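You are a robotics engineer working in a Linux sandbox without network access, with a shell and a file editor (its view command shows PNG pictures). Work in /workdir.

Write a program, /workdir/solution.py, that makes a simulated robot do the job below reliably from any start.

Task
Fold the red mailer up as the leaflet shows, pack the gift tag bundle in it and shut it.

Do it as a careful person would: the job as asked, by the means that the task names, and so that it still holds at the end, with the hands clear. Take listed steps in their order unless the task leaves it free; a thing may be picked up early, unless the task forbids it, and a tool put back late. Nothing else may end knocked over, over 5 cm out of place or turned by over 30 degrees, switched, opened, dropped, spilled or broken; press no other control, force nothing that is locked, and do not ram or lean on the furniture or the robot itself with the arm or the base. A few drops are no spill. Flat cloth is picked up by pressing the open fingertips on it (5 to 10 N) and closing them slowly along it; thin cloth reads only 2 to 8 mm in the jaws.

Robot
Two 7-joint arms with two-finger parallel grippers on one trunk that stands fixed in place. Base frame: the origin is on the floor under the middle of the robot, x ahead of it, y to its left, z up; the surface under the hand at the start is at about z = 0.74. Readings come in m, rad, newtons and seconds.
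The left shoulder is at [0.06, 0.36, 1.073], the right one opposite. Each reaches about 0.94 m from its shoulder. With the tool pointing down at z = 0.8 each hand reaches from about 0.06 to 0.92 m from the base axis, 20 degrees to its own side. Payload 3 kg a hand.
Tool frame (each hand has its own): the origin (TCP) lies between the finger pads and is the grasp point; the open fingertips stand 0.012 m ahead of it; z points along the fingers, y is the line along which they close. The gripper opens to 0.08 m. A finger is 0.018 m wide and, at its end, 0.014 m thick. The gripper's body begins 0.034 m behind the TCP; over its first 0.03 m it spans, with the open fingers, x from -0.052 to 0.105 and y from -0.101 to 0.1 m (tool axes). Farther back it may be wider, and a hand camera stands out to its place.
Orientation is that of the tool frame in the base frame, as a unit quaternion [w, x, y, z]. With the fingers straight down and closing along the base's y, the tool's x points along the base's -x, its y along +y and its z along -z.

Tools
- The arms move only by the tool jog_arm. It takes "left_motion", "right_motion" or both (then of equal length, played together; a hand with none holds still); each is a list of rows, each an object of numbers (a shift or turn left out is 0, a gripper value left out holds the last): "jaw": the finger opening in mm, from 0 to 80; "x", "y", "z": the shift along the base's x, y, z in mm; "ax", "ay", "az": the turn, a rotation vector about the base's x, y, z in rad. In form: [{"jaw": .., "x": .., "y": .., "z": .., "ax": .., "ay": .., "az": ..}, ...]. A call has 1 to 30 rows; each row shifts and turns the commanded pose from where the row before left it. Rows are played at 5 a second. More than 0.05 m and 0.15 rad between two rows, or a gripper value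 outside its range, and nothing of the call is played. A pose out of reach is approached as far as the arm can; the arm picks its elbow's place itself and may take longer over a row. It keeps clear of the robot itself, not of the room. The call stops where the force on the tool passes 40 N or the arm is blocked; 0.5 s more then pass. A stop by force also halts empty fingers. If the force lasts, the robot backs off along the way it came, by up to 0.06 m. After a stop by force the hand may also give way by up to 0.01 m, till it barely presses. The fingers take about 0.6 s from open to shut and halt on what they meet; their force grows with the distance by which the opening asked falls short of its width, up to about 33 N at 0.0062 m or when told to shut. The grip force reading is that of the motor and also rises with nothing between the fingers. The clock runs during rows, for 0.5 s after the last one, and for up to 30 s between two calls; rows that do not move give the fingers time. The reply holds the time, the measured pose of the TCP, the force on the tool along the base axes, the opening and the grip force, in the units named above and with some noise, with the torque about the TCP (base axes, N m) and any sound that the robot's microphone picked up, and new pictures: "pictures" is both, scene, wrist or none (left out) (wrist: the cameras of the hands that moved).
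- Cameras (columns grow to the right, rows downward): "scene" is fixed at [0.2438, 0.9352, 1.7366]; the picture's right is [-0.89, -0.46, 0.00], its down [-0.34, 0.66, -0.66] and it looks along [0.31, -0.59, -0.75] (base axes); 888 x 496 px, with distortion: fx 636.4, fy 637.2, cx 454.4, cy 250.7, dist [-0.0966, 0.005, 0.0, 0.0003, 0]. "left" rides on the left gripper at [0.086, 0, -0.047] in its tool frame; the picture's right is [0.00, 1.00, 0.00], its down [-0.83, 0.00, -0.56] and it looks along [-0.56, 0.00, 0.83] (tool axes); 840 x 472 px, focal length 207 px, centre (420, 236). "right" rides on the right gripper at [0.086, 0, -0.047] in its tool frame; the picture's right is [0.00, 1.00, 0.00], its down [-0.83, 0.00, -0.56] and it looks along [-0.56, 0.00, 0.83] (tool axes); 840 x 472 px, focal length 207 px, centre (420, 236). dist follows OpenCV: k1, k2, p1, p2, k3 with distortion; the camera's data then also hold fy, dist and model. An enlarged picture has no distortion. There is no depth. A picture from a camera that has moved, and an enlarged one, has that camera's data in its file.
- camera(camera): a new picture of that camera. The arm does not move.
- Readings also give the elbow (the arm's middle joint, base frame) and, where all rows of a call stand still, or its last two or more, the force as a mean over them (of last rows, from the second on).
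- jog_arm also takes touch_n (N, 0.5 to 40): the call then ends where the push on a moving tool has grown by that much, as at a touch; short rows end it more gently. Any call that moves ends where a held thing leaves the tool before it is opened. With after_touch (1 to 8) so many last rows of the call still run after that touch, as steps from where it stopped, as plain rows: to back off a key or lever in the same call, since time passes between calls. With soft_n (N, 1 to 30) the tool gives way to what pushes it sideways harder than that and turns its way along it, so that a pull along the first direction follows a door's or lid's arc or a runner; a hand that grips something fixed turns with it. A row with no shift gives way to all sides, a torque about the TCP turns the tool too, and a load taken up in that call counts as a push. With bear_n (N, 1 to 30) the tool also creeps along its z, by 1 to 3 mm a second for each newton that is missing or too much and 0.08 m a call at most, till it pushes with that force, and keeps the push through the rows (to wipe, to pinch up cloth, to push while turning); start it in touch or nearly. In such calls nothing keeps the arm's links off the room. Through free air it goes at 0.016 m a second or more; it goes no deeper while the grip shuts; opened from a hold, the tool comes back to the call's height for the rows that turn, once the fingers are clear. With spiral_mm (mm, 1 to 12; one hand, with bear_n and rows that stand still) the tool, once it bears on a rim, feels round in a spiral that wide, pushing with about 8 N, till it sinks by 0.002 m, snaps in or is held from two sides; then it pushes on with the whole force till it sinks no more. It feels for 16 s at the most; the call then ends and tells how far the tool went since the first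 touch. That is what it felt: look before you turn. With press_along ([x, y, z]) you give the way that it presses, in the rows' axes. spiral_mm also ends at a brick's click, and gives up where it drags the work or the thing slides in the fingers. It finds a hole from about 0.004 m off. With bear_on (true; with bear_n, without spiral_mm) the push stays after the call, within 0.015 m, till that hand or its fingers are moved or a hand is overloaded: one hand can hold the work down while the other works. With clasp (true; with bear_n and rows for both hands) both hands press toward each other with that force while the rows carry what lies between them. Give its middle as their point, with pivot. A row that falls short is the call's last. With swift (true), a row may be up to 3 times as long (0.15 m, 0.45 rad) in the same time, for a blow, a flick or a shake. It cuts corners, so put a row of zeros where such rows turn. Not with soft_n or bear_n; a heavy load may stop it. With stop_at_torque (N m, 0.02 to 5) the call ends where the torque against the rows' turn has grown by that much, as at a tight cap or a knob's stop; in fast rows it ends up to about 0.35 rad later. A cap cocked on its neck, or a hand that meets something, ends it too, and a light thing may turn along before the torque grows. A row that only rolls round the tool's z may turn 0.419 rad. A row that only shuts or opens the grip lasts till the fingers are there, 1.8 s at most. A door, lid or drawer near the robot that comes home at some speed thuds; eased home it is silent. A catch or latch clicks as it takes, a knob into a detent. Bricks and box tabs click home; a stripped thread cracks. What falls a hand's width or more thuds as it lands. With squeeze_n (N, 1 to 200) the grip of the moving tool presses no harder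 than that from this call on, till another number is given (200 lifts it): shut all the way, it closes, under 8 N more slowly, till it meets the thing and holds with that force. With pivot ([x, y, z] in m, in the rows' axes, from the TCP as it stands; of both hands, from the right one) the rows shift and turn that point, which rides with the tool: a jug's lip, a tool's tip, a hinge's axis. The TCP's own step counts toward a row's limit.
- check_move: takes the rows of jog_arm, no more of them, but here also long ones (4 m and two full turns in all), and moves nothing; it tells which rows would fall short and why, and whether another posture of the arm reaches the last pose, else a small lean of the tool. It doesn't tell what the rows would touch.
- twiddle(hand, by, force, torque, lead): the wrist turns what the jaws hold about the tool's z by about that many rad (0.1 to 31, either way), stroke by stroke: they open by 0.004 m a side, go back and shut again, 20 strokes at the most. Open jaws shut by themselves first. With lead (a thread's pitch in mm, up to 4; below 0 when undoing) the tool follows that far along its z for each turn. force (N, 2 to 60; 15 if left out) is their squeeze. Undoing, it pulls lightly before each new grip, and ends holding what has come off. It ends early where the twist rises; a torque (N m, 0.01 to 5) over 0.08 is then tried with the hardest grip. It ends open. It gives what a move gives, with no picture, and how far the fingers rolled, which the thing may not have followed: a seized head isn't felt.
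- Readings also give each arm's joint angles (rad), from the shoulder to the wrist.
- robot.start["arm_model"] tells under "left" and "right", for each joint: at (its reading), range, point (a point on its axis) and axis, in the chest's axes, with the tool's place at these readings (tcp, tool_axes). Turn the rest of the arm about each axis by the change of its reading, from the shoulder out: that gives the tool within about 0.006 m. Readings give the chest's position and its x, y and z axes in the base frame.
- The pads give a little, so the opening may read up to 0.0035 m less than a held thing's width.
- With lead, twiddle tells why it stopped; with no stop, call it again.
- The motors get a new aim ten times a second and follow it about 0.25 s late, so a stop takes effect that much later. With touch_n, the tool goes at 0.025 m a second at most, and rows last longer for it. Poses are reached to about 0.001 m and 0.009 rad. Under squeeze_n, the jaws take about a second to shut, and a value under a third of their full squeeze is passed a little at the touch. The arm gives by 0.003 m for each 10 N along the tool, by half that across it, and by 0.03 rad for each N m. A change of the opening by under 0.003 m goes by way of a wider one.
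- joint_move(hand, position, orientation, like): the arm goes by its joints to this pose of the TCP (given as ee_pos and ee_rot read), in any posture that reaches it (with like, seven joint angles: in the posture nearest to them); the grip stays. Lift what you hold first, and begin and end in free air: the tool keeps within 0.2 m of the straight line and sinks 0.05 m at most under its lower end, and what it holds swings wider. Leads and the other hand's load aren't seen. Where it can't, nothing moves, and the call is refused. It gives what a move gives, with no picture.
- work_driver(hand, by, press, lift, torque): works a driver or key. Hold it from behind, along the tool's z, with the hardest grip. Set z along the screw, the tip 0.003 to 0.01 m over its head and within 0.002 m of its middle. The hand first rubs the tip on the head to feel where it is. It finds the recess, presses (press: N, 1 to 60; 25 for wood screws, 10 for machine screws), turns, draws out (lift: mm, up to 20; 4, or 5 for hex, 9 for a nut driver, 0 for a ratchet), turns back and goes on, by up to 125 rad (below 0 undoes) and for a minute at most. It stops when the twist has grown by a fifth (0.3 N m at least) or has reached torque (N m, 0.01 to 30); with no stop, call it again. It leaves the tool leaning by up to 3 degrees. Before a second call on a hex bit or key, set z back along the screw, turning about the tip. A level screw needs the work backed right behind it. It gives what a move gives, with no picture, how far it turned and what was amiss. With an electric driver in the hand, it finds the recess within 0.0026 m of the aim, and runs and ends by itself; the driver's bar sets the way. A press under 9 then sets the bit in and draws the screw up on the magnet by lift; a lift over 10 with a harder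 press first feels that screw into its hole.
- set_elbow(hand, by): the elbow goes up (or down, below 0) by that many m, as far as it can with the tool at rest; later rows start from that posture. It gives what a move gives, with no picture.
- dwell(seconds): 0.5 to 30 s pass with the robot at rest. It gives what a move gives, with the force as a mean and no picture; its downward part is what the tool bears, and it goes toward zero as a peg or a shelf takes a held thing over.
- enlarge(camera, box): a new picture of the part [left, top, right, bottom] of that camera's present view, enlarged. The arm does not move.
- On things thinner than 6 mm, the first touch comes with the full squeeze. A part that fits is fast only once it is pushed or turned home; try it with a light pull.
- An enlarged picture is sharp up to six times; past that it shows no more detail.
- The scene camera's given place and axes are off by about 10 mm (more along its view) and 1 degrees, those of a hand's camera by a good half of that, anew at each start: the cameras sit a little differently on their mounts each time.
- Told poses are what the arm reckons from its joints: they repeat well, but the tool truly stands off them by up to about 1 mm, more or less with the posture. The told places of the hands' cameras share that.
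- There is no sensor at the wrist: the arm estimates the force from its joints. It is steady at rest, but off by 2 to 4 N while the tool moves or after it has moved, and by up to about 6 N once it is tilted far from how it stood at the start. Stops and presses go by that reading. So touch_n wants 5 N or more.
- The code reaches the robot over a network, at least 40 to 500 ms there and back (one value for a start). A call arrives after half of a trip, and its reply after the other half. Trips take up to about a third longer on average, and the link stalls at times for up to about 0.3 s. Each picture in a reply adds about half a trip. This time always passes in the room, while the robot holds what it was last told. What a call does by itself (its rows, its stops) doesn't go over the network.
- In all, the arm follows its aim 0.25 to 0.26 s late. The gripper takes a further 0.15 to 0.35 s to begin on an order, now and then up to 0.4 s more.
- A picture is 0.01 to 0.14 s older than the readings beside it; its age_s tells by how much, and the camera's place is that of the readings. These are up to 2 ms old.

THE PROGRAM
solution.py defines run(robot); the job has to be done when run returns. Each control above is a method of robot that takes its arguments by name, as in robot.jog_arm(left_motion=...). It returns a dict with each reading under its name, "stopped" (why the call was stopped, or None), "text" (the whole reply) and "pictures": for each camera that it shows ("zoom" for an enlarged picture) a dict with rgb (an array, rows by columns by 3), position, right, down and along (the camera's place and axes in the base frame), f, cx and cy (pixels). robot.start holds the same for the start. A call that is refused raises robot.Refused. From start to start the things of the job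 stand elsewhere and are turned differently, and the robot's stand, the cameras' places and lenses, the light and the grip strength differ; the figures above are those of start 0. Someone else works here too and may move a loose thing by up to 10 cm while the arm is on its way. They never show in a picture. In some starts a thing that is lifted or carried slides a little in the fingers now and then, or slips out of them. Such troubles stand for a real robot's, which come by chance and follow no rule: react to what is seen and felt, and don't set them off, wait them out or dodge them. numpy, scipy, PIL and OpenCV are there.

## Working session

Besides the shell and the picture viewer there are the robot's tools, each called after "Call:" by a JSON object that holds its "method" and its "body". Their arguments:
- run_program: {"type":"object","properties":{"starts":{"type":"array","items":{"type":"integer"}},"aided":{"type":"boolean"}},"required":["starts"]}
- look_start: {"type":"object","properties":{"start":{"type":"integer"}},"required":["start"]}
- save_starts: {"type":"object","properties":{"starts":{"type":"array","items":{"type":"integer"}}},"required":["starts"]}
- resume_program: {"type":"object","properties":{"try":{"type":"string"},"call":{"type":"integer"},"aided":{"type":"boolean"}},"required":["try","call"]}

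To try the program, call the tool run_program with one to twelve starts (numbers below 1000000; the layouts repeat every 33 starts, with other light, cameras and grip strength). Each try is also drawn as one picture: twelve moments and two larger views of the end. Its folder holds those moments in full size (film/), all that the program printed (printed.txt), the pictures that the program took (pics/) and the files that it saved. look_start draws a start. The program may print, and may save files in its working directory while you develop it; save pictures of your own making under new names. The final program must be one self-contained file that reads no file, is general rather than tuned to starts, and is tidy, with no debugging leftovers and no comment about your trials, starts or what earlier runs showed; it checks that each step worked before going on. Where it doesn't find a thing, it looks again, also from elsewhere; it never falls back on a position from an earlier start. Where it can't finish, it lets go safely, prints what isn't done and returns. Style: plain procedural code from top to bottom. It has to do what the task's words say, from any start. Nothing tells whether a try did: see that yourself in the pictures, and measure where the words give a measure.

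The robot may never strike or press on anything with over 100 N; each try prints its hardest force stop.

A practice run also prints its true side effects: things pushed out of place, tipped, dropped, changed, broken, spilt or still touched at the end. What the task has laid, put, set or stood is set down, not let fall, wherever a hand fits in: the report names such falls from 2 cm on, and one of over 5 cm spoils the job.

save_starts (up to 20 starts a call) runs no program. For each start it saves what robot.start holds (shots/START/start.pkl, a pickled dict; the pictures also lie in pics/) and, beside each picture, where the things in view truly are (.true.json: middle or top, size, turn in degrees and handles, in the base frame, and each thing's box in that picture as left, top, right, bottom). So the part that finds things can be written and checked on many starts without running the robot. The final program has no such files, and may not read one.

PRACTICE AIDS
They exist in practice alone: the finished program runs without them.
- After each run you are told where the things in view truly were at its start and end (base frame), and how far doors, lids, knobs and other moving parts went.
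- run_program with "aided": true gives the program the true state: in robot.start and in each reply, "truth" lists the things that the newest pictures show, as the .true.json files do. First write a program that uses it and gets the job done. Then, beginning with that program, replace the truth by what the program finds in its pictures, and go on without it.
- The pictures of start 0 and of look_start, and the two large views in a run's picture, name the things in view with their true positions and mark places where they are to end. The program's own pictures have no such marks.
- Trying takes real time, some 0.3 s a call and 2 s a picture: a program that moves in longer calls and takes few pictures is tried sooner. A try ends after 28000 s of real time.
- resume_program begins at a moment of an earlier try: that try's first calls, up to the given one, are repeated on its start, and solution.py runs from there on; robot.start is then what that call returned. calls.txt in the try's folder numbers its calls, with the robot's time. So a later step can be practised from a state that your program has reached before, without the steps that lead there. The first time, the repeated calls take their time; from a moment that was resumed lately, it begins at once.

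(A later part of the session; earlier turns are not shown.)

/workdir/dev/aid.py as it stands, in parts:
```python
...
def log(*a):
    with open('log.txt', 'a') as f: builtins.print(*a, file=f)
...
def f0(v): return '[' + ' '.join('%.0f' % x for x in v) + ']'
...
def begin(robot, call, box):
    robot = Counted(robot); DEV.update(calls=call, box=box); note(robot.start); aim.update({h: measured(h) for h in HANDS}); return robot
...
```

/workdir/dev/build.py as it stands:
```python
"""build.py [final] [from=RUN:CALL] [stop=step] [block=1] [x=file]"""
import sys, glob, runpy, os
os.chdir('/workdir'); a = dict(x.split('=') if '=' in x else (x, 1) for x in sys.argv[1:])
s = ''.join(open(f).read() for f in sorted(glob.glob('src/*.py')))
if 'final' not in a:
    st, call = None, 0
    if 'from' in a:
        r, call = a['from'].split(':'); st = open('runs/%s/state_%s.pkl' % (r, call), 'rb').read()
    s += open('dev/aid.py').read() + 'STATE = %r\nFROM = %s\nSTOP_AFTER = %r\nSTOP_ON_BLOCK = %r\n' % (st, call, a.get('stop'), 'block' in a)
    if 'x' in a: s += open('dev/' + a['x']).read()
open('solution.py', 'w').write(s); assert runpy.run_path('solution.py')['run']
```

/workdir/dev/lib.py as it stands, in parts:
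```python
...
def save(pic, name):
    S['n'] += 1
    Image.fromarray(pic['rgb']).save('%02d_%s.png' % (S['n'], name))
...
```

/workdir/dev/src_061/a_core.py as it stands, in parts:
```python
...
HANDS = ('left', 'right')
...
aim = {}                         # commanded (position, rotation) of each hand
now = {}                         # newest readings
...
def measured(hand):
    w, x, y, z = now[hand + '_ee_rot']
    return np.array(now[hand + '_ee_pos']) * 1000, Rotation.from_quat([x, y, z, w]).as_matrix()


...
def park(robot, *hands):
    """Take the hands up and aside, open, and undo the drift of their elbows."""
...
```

```bash
cd /workdir; cat > dev/x8.py <<'EOF'
def run(robot):
    robot = begin(robot, 92, (598, 107, 25))
    def J(tag): log('*', tag, *(f0(measured(h)[0]) + str(np.round(now[h + '_joint angles'], 2).tolist()) + f0(np.array(now[h + '_elbow']) * 1000) for h in HANDS), now['stopped'])
    J('start'); log(robot.start.get('arm_model', {}).get('left'))
    try:
        park(robot, *HANDS)
    except Blocked:
        J('blocked'); log(now['text']); log({h: aim[h][0] for h in HANDS})
    J('end')
EOF
python dev/build.py x=x8.py; grep -B3 -A8 "raise_back_wall" runs/059_start8/joints.txt | tail -14; grep "raise_back_wall" -A4 runs/059_start8/log.txt | tail -5 | cut -c1-150; grep -h "seen" runs/059_start8/log.txt | sed -n 4,5p | cut -c1-100
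```

```text
94 jog_arm raise_back_wall [0.02, 0.56, 0.47, 2.22, 1.75, 0.15, -2.5] [0.24, 1.0, 0.47, 1.56, 0.19, 0.61, -1.66]
95 jog_arm raise_back_wall [0.02, 0.57, 0.47, 2.22, 1.76, 0.15, -2.51] [0.17, 0.82, 0.41, 1.66, 0.18, 0.71, -1.69]
96 jog_arm raise_back_wall [0.02, 0.57, 0.47, 2.22, 1.76, 0.15, -2.51] [0.21, 0.94, 0.4, 1.6, 0.16, 0.64, -1.68]
97 jog_arm raise_back_wall [1.74, 1.4, -1.25, 2.29, 2.13, 1.29, -1.82] [0.21, 0.94, 0.4, 1.6, 0.16, 0.64, -1.68]
98 jog_arm raise_back_wall [1.64, 1.3, -1.33, 2.62, 2.18, 1.61, -2.24] [0.21, 0.94, 0.4, 1.6, 0.16, 0.64, -1.68]
99 jog_arm raise_back_wall [1.64, 1.3, -1.33, 2.62, 2.18, 1.61, -2.24] [0.17, 0.92, 0.4, 1.62, 0.16, 0.65, -1.71]
100 jog_arm travel [1.79, 1.29, -1.81, 2.66, 1.82, 1.75, -2.05] [0.1, 0.57, 0.48, 1.65, 0.2, 0.95, -1.62]
101 jog_arm travel [0.96, 1.44, -1.74, 1.99, 1.39, 1.67, -1.84] [-0.03, 0.19, 0.08, 2.1, -0.02, 0.86, -0.72]
102 joint_move park [-0.25, 0.19, -0.03, 2.1, 0.01, 0.85, -1.08] [-0.03, 0.19, 0.08, 2.1, -0.02, 0.86, -0.72]
103 jog_arm travel [-0.25, 0.18, -0.03, 2.1, 0.01, 0.85, -1.08] [0.52, 0.5, 0.27, 1.59, -0.15, 1.07, 0.39]
104 camera look [-0.25, 0.18, -0.03, 2.1, 0.01, 0.85, -1.08] [0.52, 0.5, 0.27, 1.59, -0.15, 1.07, 0.39]
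105 jog_arm travel [-0.25, 0.18, -0.03, 2.1, 0.01, 0.85, -1.08] [-0.04, 0.19, 0.09, 2.1, -0.02, 0.85, -0.72]
106 jog_arm travel [-0.25, 0.18, -0.03, 2.1, 0.01, 0.85, -1.08] [0.16, 0.52, 0.54, 1.7, -0.3, 1.01, -2.8]
107 jog_arm pinch_front_wall [-0.25, 0.18, -0.03, 2.1, 0.01, 0.85, -1.08] [0.26, 0.83, 0.42, 1.69, -0.48, 0.73, -2.68]
  raise_back_wall:22 #99 t=206 L[-42.4 146.6 54.8] f[3 -4 0] w0.0 R[0.1 -101.9 16.9] f[1 -0 1] | bwa=84 fwa=86 l=-13 lbe=-6 lfe=-21 rfe=-21 [2 -10 1] 
* seen #105 t=221 [595.7 106.3 26.6] sh0.76 err[1.5 0.0 -0.6] front=87 back=85 lid=-14 flap=2 | bwa=84 l=-13 lfe=-21 rbe=-6
  pinch_front_wall:6 #107 t=229 R[-31.3 -55.5 33.1] f[0 1 1] | bwa=84 fwa=86 l=-13 lbe=-6 lfe=-21 rbe=-6 rfe=-21 [1 0 1] y-1 t0
  pinch_front_wall:7 #108 t=230 R[-31.3 -55.5 33.1] f[-0 1 1] w1.8 | bwa=82 fwa=90 l=-13 lbe=-6 lfe=-21 rbe=-6 rfe=-21 [0 -3 1] y0 t0
  carry:8 #109 t=236 R[-32.8 -48.8 32.9] f[0 1 0] w1.8 | bwa=82 fwa=90 l=-13 lbe=-6 lfe=-21 rbe=-6 rfe=-21 [2 -101 1] y-117 t0
* seen #86 t=164 [590.9 114.9 24.9] sh0.88 err[2.4 0.1 -0.9] front=87 | 
* seen #105 t=221 [595.7 106.3 26.6] sh0.76 err[1.5 0.0 -0.6] front=87 back=85 lid=-14 flap=2 | bwa=
```

Call:
{"method": "resume_program", "body": {"try": "067_start107", "call": 92, "aided": true}}

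```text
start 107: the program ran to its end; ended at 200 s after 2 calls; force stops 0; side effects: none; picture: runs/068_start107/film.png
truly, at the start (base frame, m): red mailer middle [0.62, -0.023, 0.741], turned -125.0 degrees; gift tag bundle middle [0.721, -0.182, 0.753], turned 35.0 degrees; red mailer inside top [0.623, -0.025, 0.742], turned -125.0 degrees; red mailer left front ear middle [0.617, 0.109, 0.741], turned to -0.0 degrees (shut 90.0, open 0.0); red mailer left inner wall middle [0.714, 0.113, 0.741], turned to -0.0 degrees (shut 90.0, open 0.0); red mailer left wall top middle [0.698, 0.091, 0.741], turned to -0.0 degrees (shut 90.0, open 0.0); red mailer left outer wall middle [0.683, 0.069, 0.741], turned to -0.0 degrees (shut 90.0, open 0.0); red mailer front wall middle [0.555, 0.022, 0.741], turned to -0.0 degrees (shut 90.0, open 0.0); red mailer right inner wall middle [0.526, -0.158, 0.741], turned to -0.0 degrees (shut 90.0, open 0.0); red mailer left back ear middle [0.744, 0.021, 0.741], turned to 0.0 degrees (shut 90.0, open 0.0); red mailer right back ear middle [0.622, -0.154, 0.741], turned to 0.0 degrees (shut 90.0, open 0.0); red mailer right wall top middle [0.541, -0.136, 0.741], turned to -0.0 degrees (shut 90.0, open 0.0); red mailer right lid wing middle [0.695, -0.191, 0.741], turned to -0.0 degrees (shut 90.0, open 0.0); red mailer right outer wall middle [0.557, -0.114, 0.741], turned to 0.0 degrees (shut 90.0, open 0.0); reindeer hind leg middle [0.702, -0.539, 0.754], turned -90.0 degrees; red mailer back wall middle [0.684, -0.067, 0.741], turned to -0.0 degrees (shut 90.0, open 0.0)
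truly, at the end (base frame, m): red mailer middle [0.598, 0.107, 0.741], turned 25.0 degrees; gift tag bundle middle [0.549, -0.266, 0.751], turned 1.0 degrees; red mailer inside top [0.596, 0.11, 0.742], turned 25.0 degrees; red mailer tuck flap middle [0.558, 0.194, 0.911], turned to -0.7 degrees (shut 90.0, open 0.0); red mailer lid middle [0.567, 0.173, 0.841], turned to -12.6 degrees (shut 90.0, open 0.0); red mailer left lid wing middle [0.48, 0.133, 0.843], turned to 0.1 degrees (shut 90.0, open 0.0); red mailer right lid wing middle [0.654, 0.214, 0.843], turned to 0.2 degrees (shut 90.0, open 0.0); red mailer front wall middle [0.621, 0.058, 0.766], turned to 89.0 degrees (shut 90.0, open 0.0); red mailer back wall middle [0.575, 0.157, 0.766], turned to 85.2 degrees (shut 90.0, open 0.0); red mailer left front ear middle [0.534, 0.002, 0.764], turned to -35.1 degrees (shut 90.0, open 0.0); red mailer left back ear middle [0.477, 0.115, 0.764], turned to -8.3 degrees (shut 90.0, open 0.0); red mailer right front ear middle [0.719, 0.089, 0.764], turned to -34.9 degrees (shut 90.0, open 0.0); red mailer right back ear middle [0.67, 0.205, 0.764], turned to -8.3 degrees (shut 90.0, open 0.0); red mailer left outer wall middle [0.497, 0.06, 0.741], turned to 0.0 degrees (shut 90.0, open 0.0); red mailer left wall top middle [0.473, 0.048, 0.741], turned to 0.0 degrees (shut 90.0, open 0.0); red mailer right outer wall middle [0.699, 0.153, 0.741], turned to 0.0 degrees (shut 90.0, open 0.0)
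truly, parts that move: red mailer left front ear turns from 90 (shut) to 0 (open) degrees: -0 at the start, -71.5 to 1.7 on the way, -35.1 at the end; red mailer left inner wall turns from 90 (shut) to 0 (open) degrees: -0 at the start, -0 to -0 on the way, 0 at the end; red mailer left wall top turns from 90 (shut) to 0 (open) degrees: -0 at the start, -0 to -0 on the way, 0 at the end; red mailer left outer wall turns from 90 (shut) to 0 (open) degrees: -0 at the start, -0 to 0.3 on the way, 0 at the end; red mailer front wall turns from 90 (shut) to 0 (open) degrees: -0 at the start, -0 to 161.2 on the way, 89 at the end; red mailer right inner wall turns from 90 (shut) to 0 (open) degrees: -0 at the start, -0 to -0 on the way, 0 at the end; red mailer left back ear turns from 90 (shut) to 0 (open) degrees: 0 at the start, -23.8 to 0.2 on the way, -8.3 at the end; red mailer right back ear turns from 90 (shut) to 0 (open) degrees: 0 at the start, -8.3 to 0.7 on the way, -8.3 at the end
```

```bash
cd /workdir; cut -c1-600 $(ls -d runs/*_start107 | tail -1)/log.txt; cat $(ls -d runs/*_start107 | tail -1)/joints.txt
```

```text
* start [493 239 804][-1.04, 1.03, 1.25, 2.32, 1.95, -0.33, -3.33][272 564 1215] [638 19 766][0.18, 0.92, 0.4, 1.6, 0.17, 0.68, -1.71][348 -277 1202] None
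{'at': [0.19181, 0.22026, 0.08273, 1.99596, -0.02356, 0.92607, 0.28501], 'range': [[-2.86234, 2.86234], [-1.72788, 1.72788], [-2.86234, 2.86234], [0.10472, 3.03687], [-2.86234, 2.86234], [-0.57596, 3.12414], [-3.64774, 2.07694]], 'point': [[0.06, 0.36, 0.0], [0.06, 0.36, 0.0], [0.1278, 0.3468, 0.3084], [0.2052, 0.3249, 0.2904], [0.5478, 0.226, 0.1256], [0.5478, 0.226, 0.1256], [0.6322, 0.2012, 0.0186]], 'axis': [[0.0, 0.0, -1.0], [0.1906, 0.9817, 0.0], [-0.2144, 0.0416, -0.9759], [0.2691, 0.9629, -0.018], [-0.7669, 0.2256, 0.6009], [0.2828, 0.9592, 0.0008], [-0.0004, -0.0007, 1.0]], 'slides': 
*  > left hand out of reach, approached as far as the arm can: row 7 (row 7: joint 6, 7 at its end (1 is at the shoulder); short by 0.008 m and 0.0 rad)
*  > left hand out of reach, approached as far as the arm can: row 1 (row 1: joint 6, 7 at its end (1 is at the shoulder); short by 0.018 m and 0.035 rad)
* blocked [495 245 956][-1.24, 0.89, 1.58, 2.24, 2.44, -0.57, -3.63][219 565 1272] [636 -11 966][0.09, 0.51, 0.44, 1.73, 0.22, 0.91, -1.56][275 -306 1313] None
t: 199.9
left_ee_pos: [0.4952, 0.2448, 0.9557]
left_ee_rot: [0.269, 0.525, 0.789, -0.174]
left_wrist_force: [-2.0, -0.2, -3.3]
left_wrist_torque: [-0.26, -0.21, 0.17]
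left_width: 0.0798
left_grip_force: 0.0
left_joint angles: [-1.236, 0.894, 1.585, 2.238, 2.445, -0.569, -3.632]
left_elbow: [0.219, 0.5651, 1.272]
left hand out of reach, approached as far as the arm can: row 1 (row 1: joint 6, 7 at its end (1 is at the shoulder); short by 0.018 m and 0.035 rad)
right_ee_pos: [0.6364, -0.0107, 0.9659]
right_ee_rot: [-0.107, 0.798, -0.572, -0.156]
right_wrist_force: [-2.0, -0.6, -0.2]
right_wrist_torque: [0.11, -0.13, -0.29]
right_width: 0.0795
right_grip_force: 0.0
right_joint angles: [0.089, 0.508, 0.436, 1.73, 0.218, 0.909, -1.557]
right_elbow: [0.275, -0.3061, 1.3129]
left joints allow a turn about the tool's z of: [0.0, -6.109]
right joints allow a turn about the tool's z of: [3.84, -2.618]
chest position: [-0.0, 0.0001, 1.073]
chest axes: [[1.0, 0.0, 0.0], [0.0, 1.0, 0.0], [0.0, 0.0, 1.0]]
{'left': array([610., 520., 972.]), 'right': array([ 630., -330.,  972.])}
* end [495 245 956][-1.24, 0.89, 1.58, 2.24, 2.44, -0.57, -3.63][219 565 1272] [636 -11 966][0.09, 0.51, 0.44, 1.73, 0.22, 0.91, -1.56][275 -306 1313] None
93 jog_arm travel [-1.23, 0.91, 1.58, 2.23, 2.45, -0.57, -3.65] [0.11, 0.58, 0.46, 1.63, 0.21, 0.96, -1.62]
94 jog_arm travel [-1.24, 0.89, 1.58, 2.24, 2.44, -0.57, -3.63] [0.09, 0.51, 0.44, 1.73, 0.22, 0.91, -1.56]
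```

```bash
cd /workdir; sed -n '238,308p' runs/067_start101/calls.txt | awk '{printf "%s:%.1f:%s ", $1,$2-p,substr($4,1,1); p=$2}'; python - <<'EOF'
import glob
from PIL import Image, ImageDraw
d='/workdir/runs/067_start101'
cams=[int(l.split()[0]) for l in open(d+'/calls.txt') if l.split()[-1]=='camera']
pics=sorted(glob.glob(d+'/pics/*_right.png'))[-len(cams):]
m=Image.new('RGB',(1400,3*300))
for i,c in enumerate((243,260,262,266,283,285,287,290,305)):
    im=Image.open(pics[cams.index(c)]).convert('RGB').crop((190,0,656,300)); ImageDraw.Draw(im).text((4,4),str(c),fill='yellow'); m.paste(im,(466*(i%3),300*(i//3)))
m.save('/tmp/m.png')
EOF
```

```text
238:546.0:c 239:4.9:j 240:2.1:j 241:0.1:c 242:2.7:j 243:0.2:c 244:2.1:j 245:1.7:j 246:3.1:j 247:1.2:j 248:1.9:j 249:1.5:j 250:0.9:j 251:3.1:j 252:1.9:j 253:1.8:j 254:1.7:j 255:1.5:j 256:1.8:j 257:1.4:j 258:2.5:j 259:2.7:j 260:0.1:c 261:4.5:j 262:0.2:c 263:3.0:j 264:1.4:j 265:1.9:j 266:0.2:c 267:2.2:j 268:1.7:j 269:2.8:j 270:1.2:j 271:2.1:j 272:1.3:j 273:2.8:j 274:1.0:j 275:1.8:j 276:1.9:j 277:1.7:j 278:1.5:j 279:1.7:j 280:1.4:j 281:2.5:j 282:1.9:j 283:0.2:c 284:2.5:j 285:0.3:c 286:3.8:j 287:0.2:c 288:3.2:j 289:2.4:j 290:0.2:c 291:2.0:j 292:1.7:j 293:3.0:j 294:1.5:j 295:1.8:j 296:1.9:j 297:1.3:j 298:1.3:j 299:1.5:j 300:1.2:j 301:1.9:j 302:2.0:j 303:2.0:j 304:2.4:j 305:0.2:c 306:3.8:j 307:0.2:c 308:3.2:j 
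```

View /tmp/m.png

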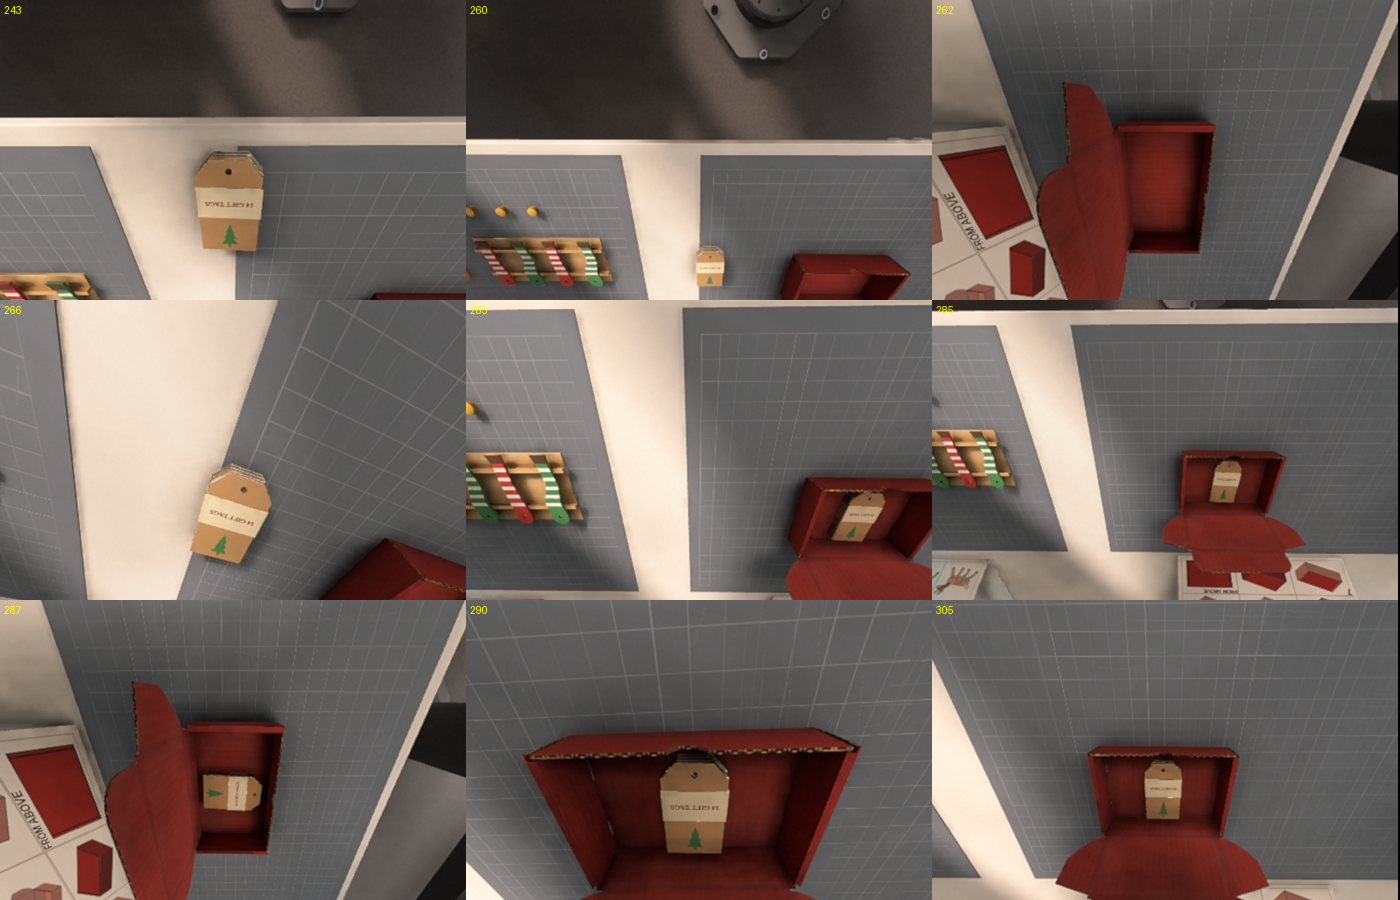

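```bash
cd /workdir; ls; wc -l src/*; cat src/a_core.py
```

```text
dev
pics
runs
shots
solution.py
src
start0
  197 src/a_core.py
  223 src/b_sight.py
  388 src/c_steps.py
  200 src/d_job.py
 1008 total
"""Fold a roll-end mailer, pack the gift tag bundle in it and shut it.

Lengths are in mm and angles in degrees; heights count from the mat.  A pose on the mat is
(x, y, yaw).  Mailer axes: u runs along the front wall, v from the front wall to the lid.
"""
import contextlib
import itertools
import re

import cv2
import numpy as np
from scipy.optimize import least_squares
from scipy.spatial.transform import Rotation

MAT = 740.0                      # height of the mat in the base frame
HANDS = ('left', 'right')
SHOULDER = {'left': np.array([60, 360]), 'right': np.array([60, -360])}
REACH = 765                      # from a shoulder, along the mat, with the fingers straight down
REST = {'left': (610, 520, 135), 'right': (630, -330, -135)}
POSTURE = {'left': (-0.28, 0.18, 0, 2.1, 0, 0.86, -1.06), 'right': (0.05, 0.18, 0, 2.1, 0, 0.86, -0.73)}   # joints at REST, elbow up
NOSE = (-9, 0, 12)               # fingertip edge away from the hand camera (tool frame)
HEEL = (9, 0, 12)                # fingertip edge on the camera's side
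TIP = (0, 0, 12)
TCP = (0, 0, 0)

aim = {}                         # commanded (position, rotation) of each hand
now = {}                         # newest readings
heard = []                       # sounds picked up since the list was last cleared


class Unfinished(Exception):
    """The job cannot go on; the text says what is not done."""


class Blocked(Exception):
    """A move or a grip did not go as planned; the step has to be looked at again."""


# ---------------------------------------------------------------- moving

def turn(axis, degrees):
    return Rotation.from_euler(axis, degrees, degrees=True).as_matrix()


def wrap(degrees):
    return (degrees + 180) % 360 - 180


def place(pose, point):
    """A point given in the axes of a pose on the mat, in the base frame."""
    return np.array([pose[0], pose[1], MAT]) + turn('z', pose[2]) @ np.array(point, float)


def way(pose, point, az, lean=0, spot=TIP, jaw=None):
    """Waypoint that puts a spot of the tool on a point.

    The fingers point down with the camera toward az; lean tips the wrist toward the camera.
    """
    rot = turn('z', pose[2] + az) @ turn('y', lean) @ np.diag([1.0, -1, -1])
    return place(pose, point) - rot @ np.array(spot, float), rot, jaw


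def measured(hand):
    w, x, y, z = now[hand + '_ee_rot']
    return np.array(now[hand + '_ee_pos']) * 1000, Rotation.from_quat([x, y, z, w]).as_matrix()


def note(reply):
    now.update(reply)
    for sounds in re.findall(r'^heard:(.*)', reply['text'], re.MULTILINE):
        heard.extend(sound.strip() for sound in sounds.split(','))


def turn_between(start, end):
    return Rotation.from_matrix(end[1] @ start[1].T).as_rotvec()


def row_between(start, end):
    row = dict(zip(('x', 'y', 'z', 'ax', 'ay', 'az'), map(float, [*(end[0] - start[0]), *turn_between(start, end)])))
    return row if end[2] is None else dict(row, jaw=float(end[2]))


def move(robot, ways, step=45, spin=0.14, tries=3, **options):
    """Run one or both hands through their waypoints, by at most step mm and spin rad a row.

    A stop that has not pushed the hands off their course was only a knock, and the move goes on.
    """
    stations = {hand: [aim[hand]] for hand in ways}
    for goals in zip(*ways.values()):
        legs = [(path, path[-1], goal) for path, goal in zip(stations.values(), goals)]
        size = max(max(np.linalg.norm(end[0] - start[0]) / step, np.linalg.norm(turn_between(start, end)) / spin) for _, start, end in legs)
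        for share in np.linspace(0, 1, int(size - 1e-6) + 2)[1:]:
            for path, start, end in legs:
                path.append((start[0] + share * (end[0] - start[0]),
                             Rotation.from_rotvec(share * turn_between(start, end)).as_matrix() @ start[1], end[2]))
    for first in range(0, min(map(len, stations.values())) - 1, 30):
        parts = {hand: path[first:first + 31] for hand, path in stations.items()}
        note(robot.jog_arm(**{hand + '_motion': list(map(row_between, part, part[1:])) for hand, part in parts.items()}, **options))
        if now['stopped']:
            row = re.search(r'row (\d+)', now['stopped'])
            rest = {hand: path[first + (int(row[1]) if row else 1):] for hand, path in stations.items()}
            rest = {hand: rest.get(hand) or [shifted(hand, 0)] * min(map(len, rest.values())) for hand in HANDS}
            aim.update({hand: measured(hand) for hand in HANDS})
            on_course = step <= 12 and not options and all(np.linalg.norm(aim[hand][0] - rest[hand][0][0]) < step + 14 for hand in HANDS)
            if not tries or not (on_course or 'left the tool' in now['stopped']):
                raise Blocked
            return move(robot, rest, step / 2, spin, tries - 1)
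    aim.update({hand: path[-1][:2] for hand, path in stations.items()})
    if any(np.linalg.norm((measured(hand)[0] - aim[hand][0]) * (1, 1, 0.4)) > 15 for hand in ways):
        raise Blocked


def shifted(hand, shift, jaw=None):
    return aim[hand][0] + shift, aim[hand][1], jaw


def raised(hand, height):
    """The hand's present pose, lifted until the TCP is at least that high."""
    return shifted(hand, [0, 0, max(0.0, MAT + height - aim[hand][0][2])])


def bear_down(hand, depth, touch=None):
    """Waypoint that pushes on from a touch by depth, about 2 N for each mm, without skidding outward."""
    position, rot = (touch or aim[hand])[:2]
    inward = SHOULDER[hand] - position[:2]
    return position + depth * np.array([*(0.3 * inward / np.linalg.norm(inward)), -1]), rot, None


def swing(hand, goal):
    """Waypoints to a goal that turn the hand through the side its last joint can reach."""
    middle = 100 if hand == 'left' else -100
    start = aim[hand]
    headings = [middle + wrap(np.degrees(np.arctan2(-rot[0, 1], rot[1, 1])) + 180 - middle) for rot in (start[1], goal[1])]
    tilts = [Rotation.from_matrix(turn('z', -az) @ rot) for az, rot in zip(headings, (start[1], goal[1]))]
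    bend = (tilts[1] * tilts[0].inv()).as_rotvec()
    return [(start[0] + t * (goal[0] - start[0]),
             turn('z', headings[0] + t * (headings[1] - headings[0])) @ (Rotation.from_rotvec(t * bend) * tilts[0]).as_matrix(),
             goal[2]) for t in (1 / 3, 2 / 3, 1)]


def travel(robot, goals, height=225):
    """Up, across and turned, to above a waypoint for each hand."""
    if any(aim[hand][0][2] < MAT + height - 1 for hand in goals):
        move(robot, {hand: [shifted(hand, [0, 0, 4]), shifted(hand, [0, 0, 12]), raised(hand, height)] for hand in goals})
    aim.update({hand: measured(hand) for hand in goals if np.linalg.norm(measured(hand)[0] - aim[hand][0]) > 1.5})
    move(robot, {hand: swing(hand, (np.array([*goal[0][:2], max(goal[0][2], MAT + height)]), goal[1], goal[2]))
                 for hand, goal in goals.items()})


def park(robot, *hands):
    """Take the hands up and aside, open, and undo the drift of their elbows."""
    goals = {hand: way(REST[hand], (0, 0, 220), 0, jaw=80) for hand in hands}
    goals = {hand: goal for hand, goal in goals.items() if np.linalg.norm(goal[0] - aim[hand][0]) > 5}
    if goals:
        travel(robot, goals)
    for hand in hands:
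        if abs(np.subtract(now[hand + '_joint angles'], POSTURE[hand])).max() > 0.2:
            note(robot.joint_move(hand=hand, position=now[hand + '_ee_pos'], orientation=now[hand + '_ee_rot'], like=POSTURE[hand]))
            aim[hand] = measured(hand)


def let_go(robot, hand):
    move(robot, {hand: [shifted(hand, 0, 25)] * 3 + [shifted(hand, [0, 0, 40], 40)]})


def back_out(robot):
    """After a blocked move: open what may hold something, and draw the hands back the way their fingers point."""
    aim.update({hand: measured(hand) for hand in HANDS})
    for hand in sorted(HANDS, key=lambda hand: -now[hand + '_width']):
        try:
            if now[hand + '_width'] > 0.0007:
                move(robot, {hand: [shifted(hand, 0, 70)] * 4}, squeeze_n=200)
            move(robot, {hand: [shifted(hand, -50 * aim[hand][1][:, 2])]}, step=10)
        except Blocked:
            aim[hand] = measured(hand)


def attempt(robot, step, *details):
    """Do one step and take the hands aside; False if it was blocked."""
    try:
        step(robot, *details)
        park(robot, *HANDS)
        return True
    except Blocked:
        back_out(robot)
        park(robot, *HANDS)
        return False


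def until(done, count, fault):
    """Rounds of a loop that repeats a step, count times at most, until it has worked."""
    for _ in range(count):
        if done():
            return
        yield
    if not done():
        raise Unfinished(fault)
```

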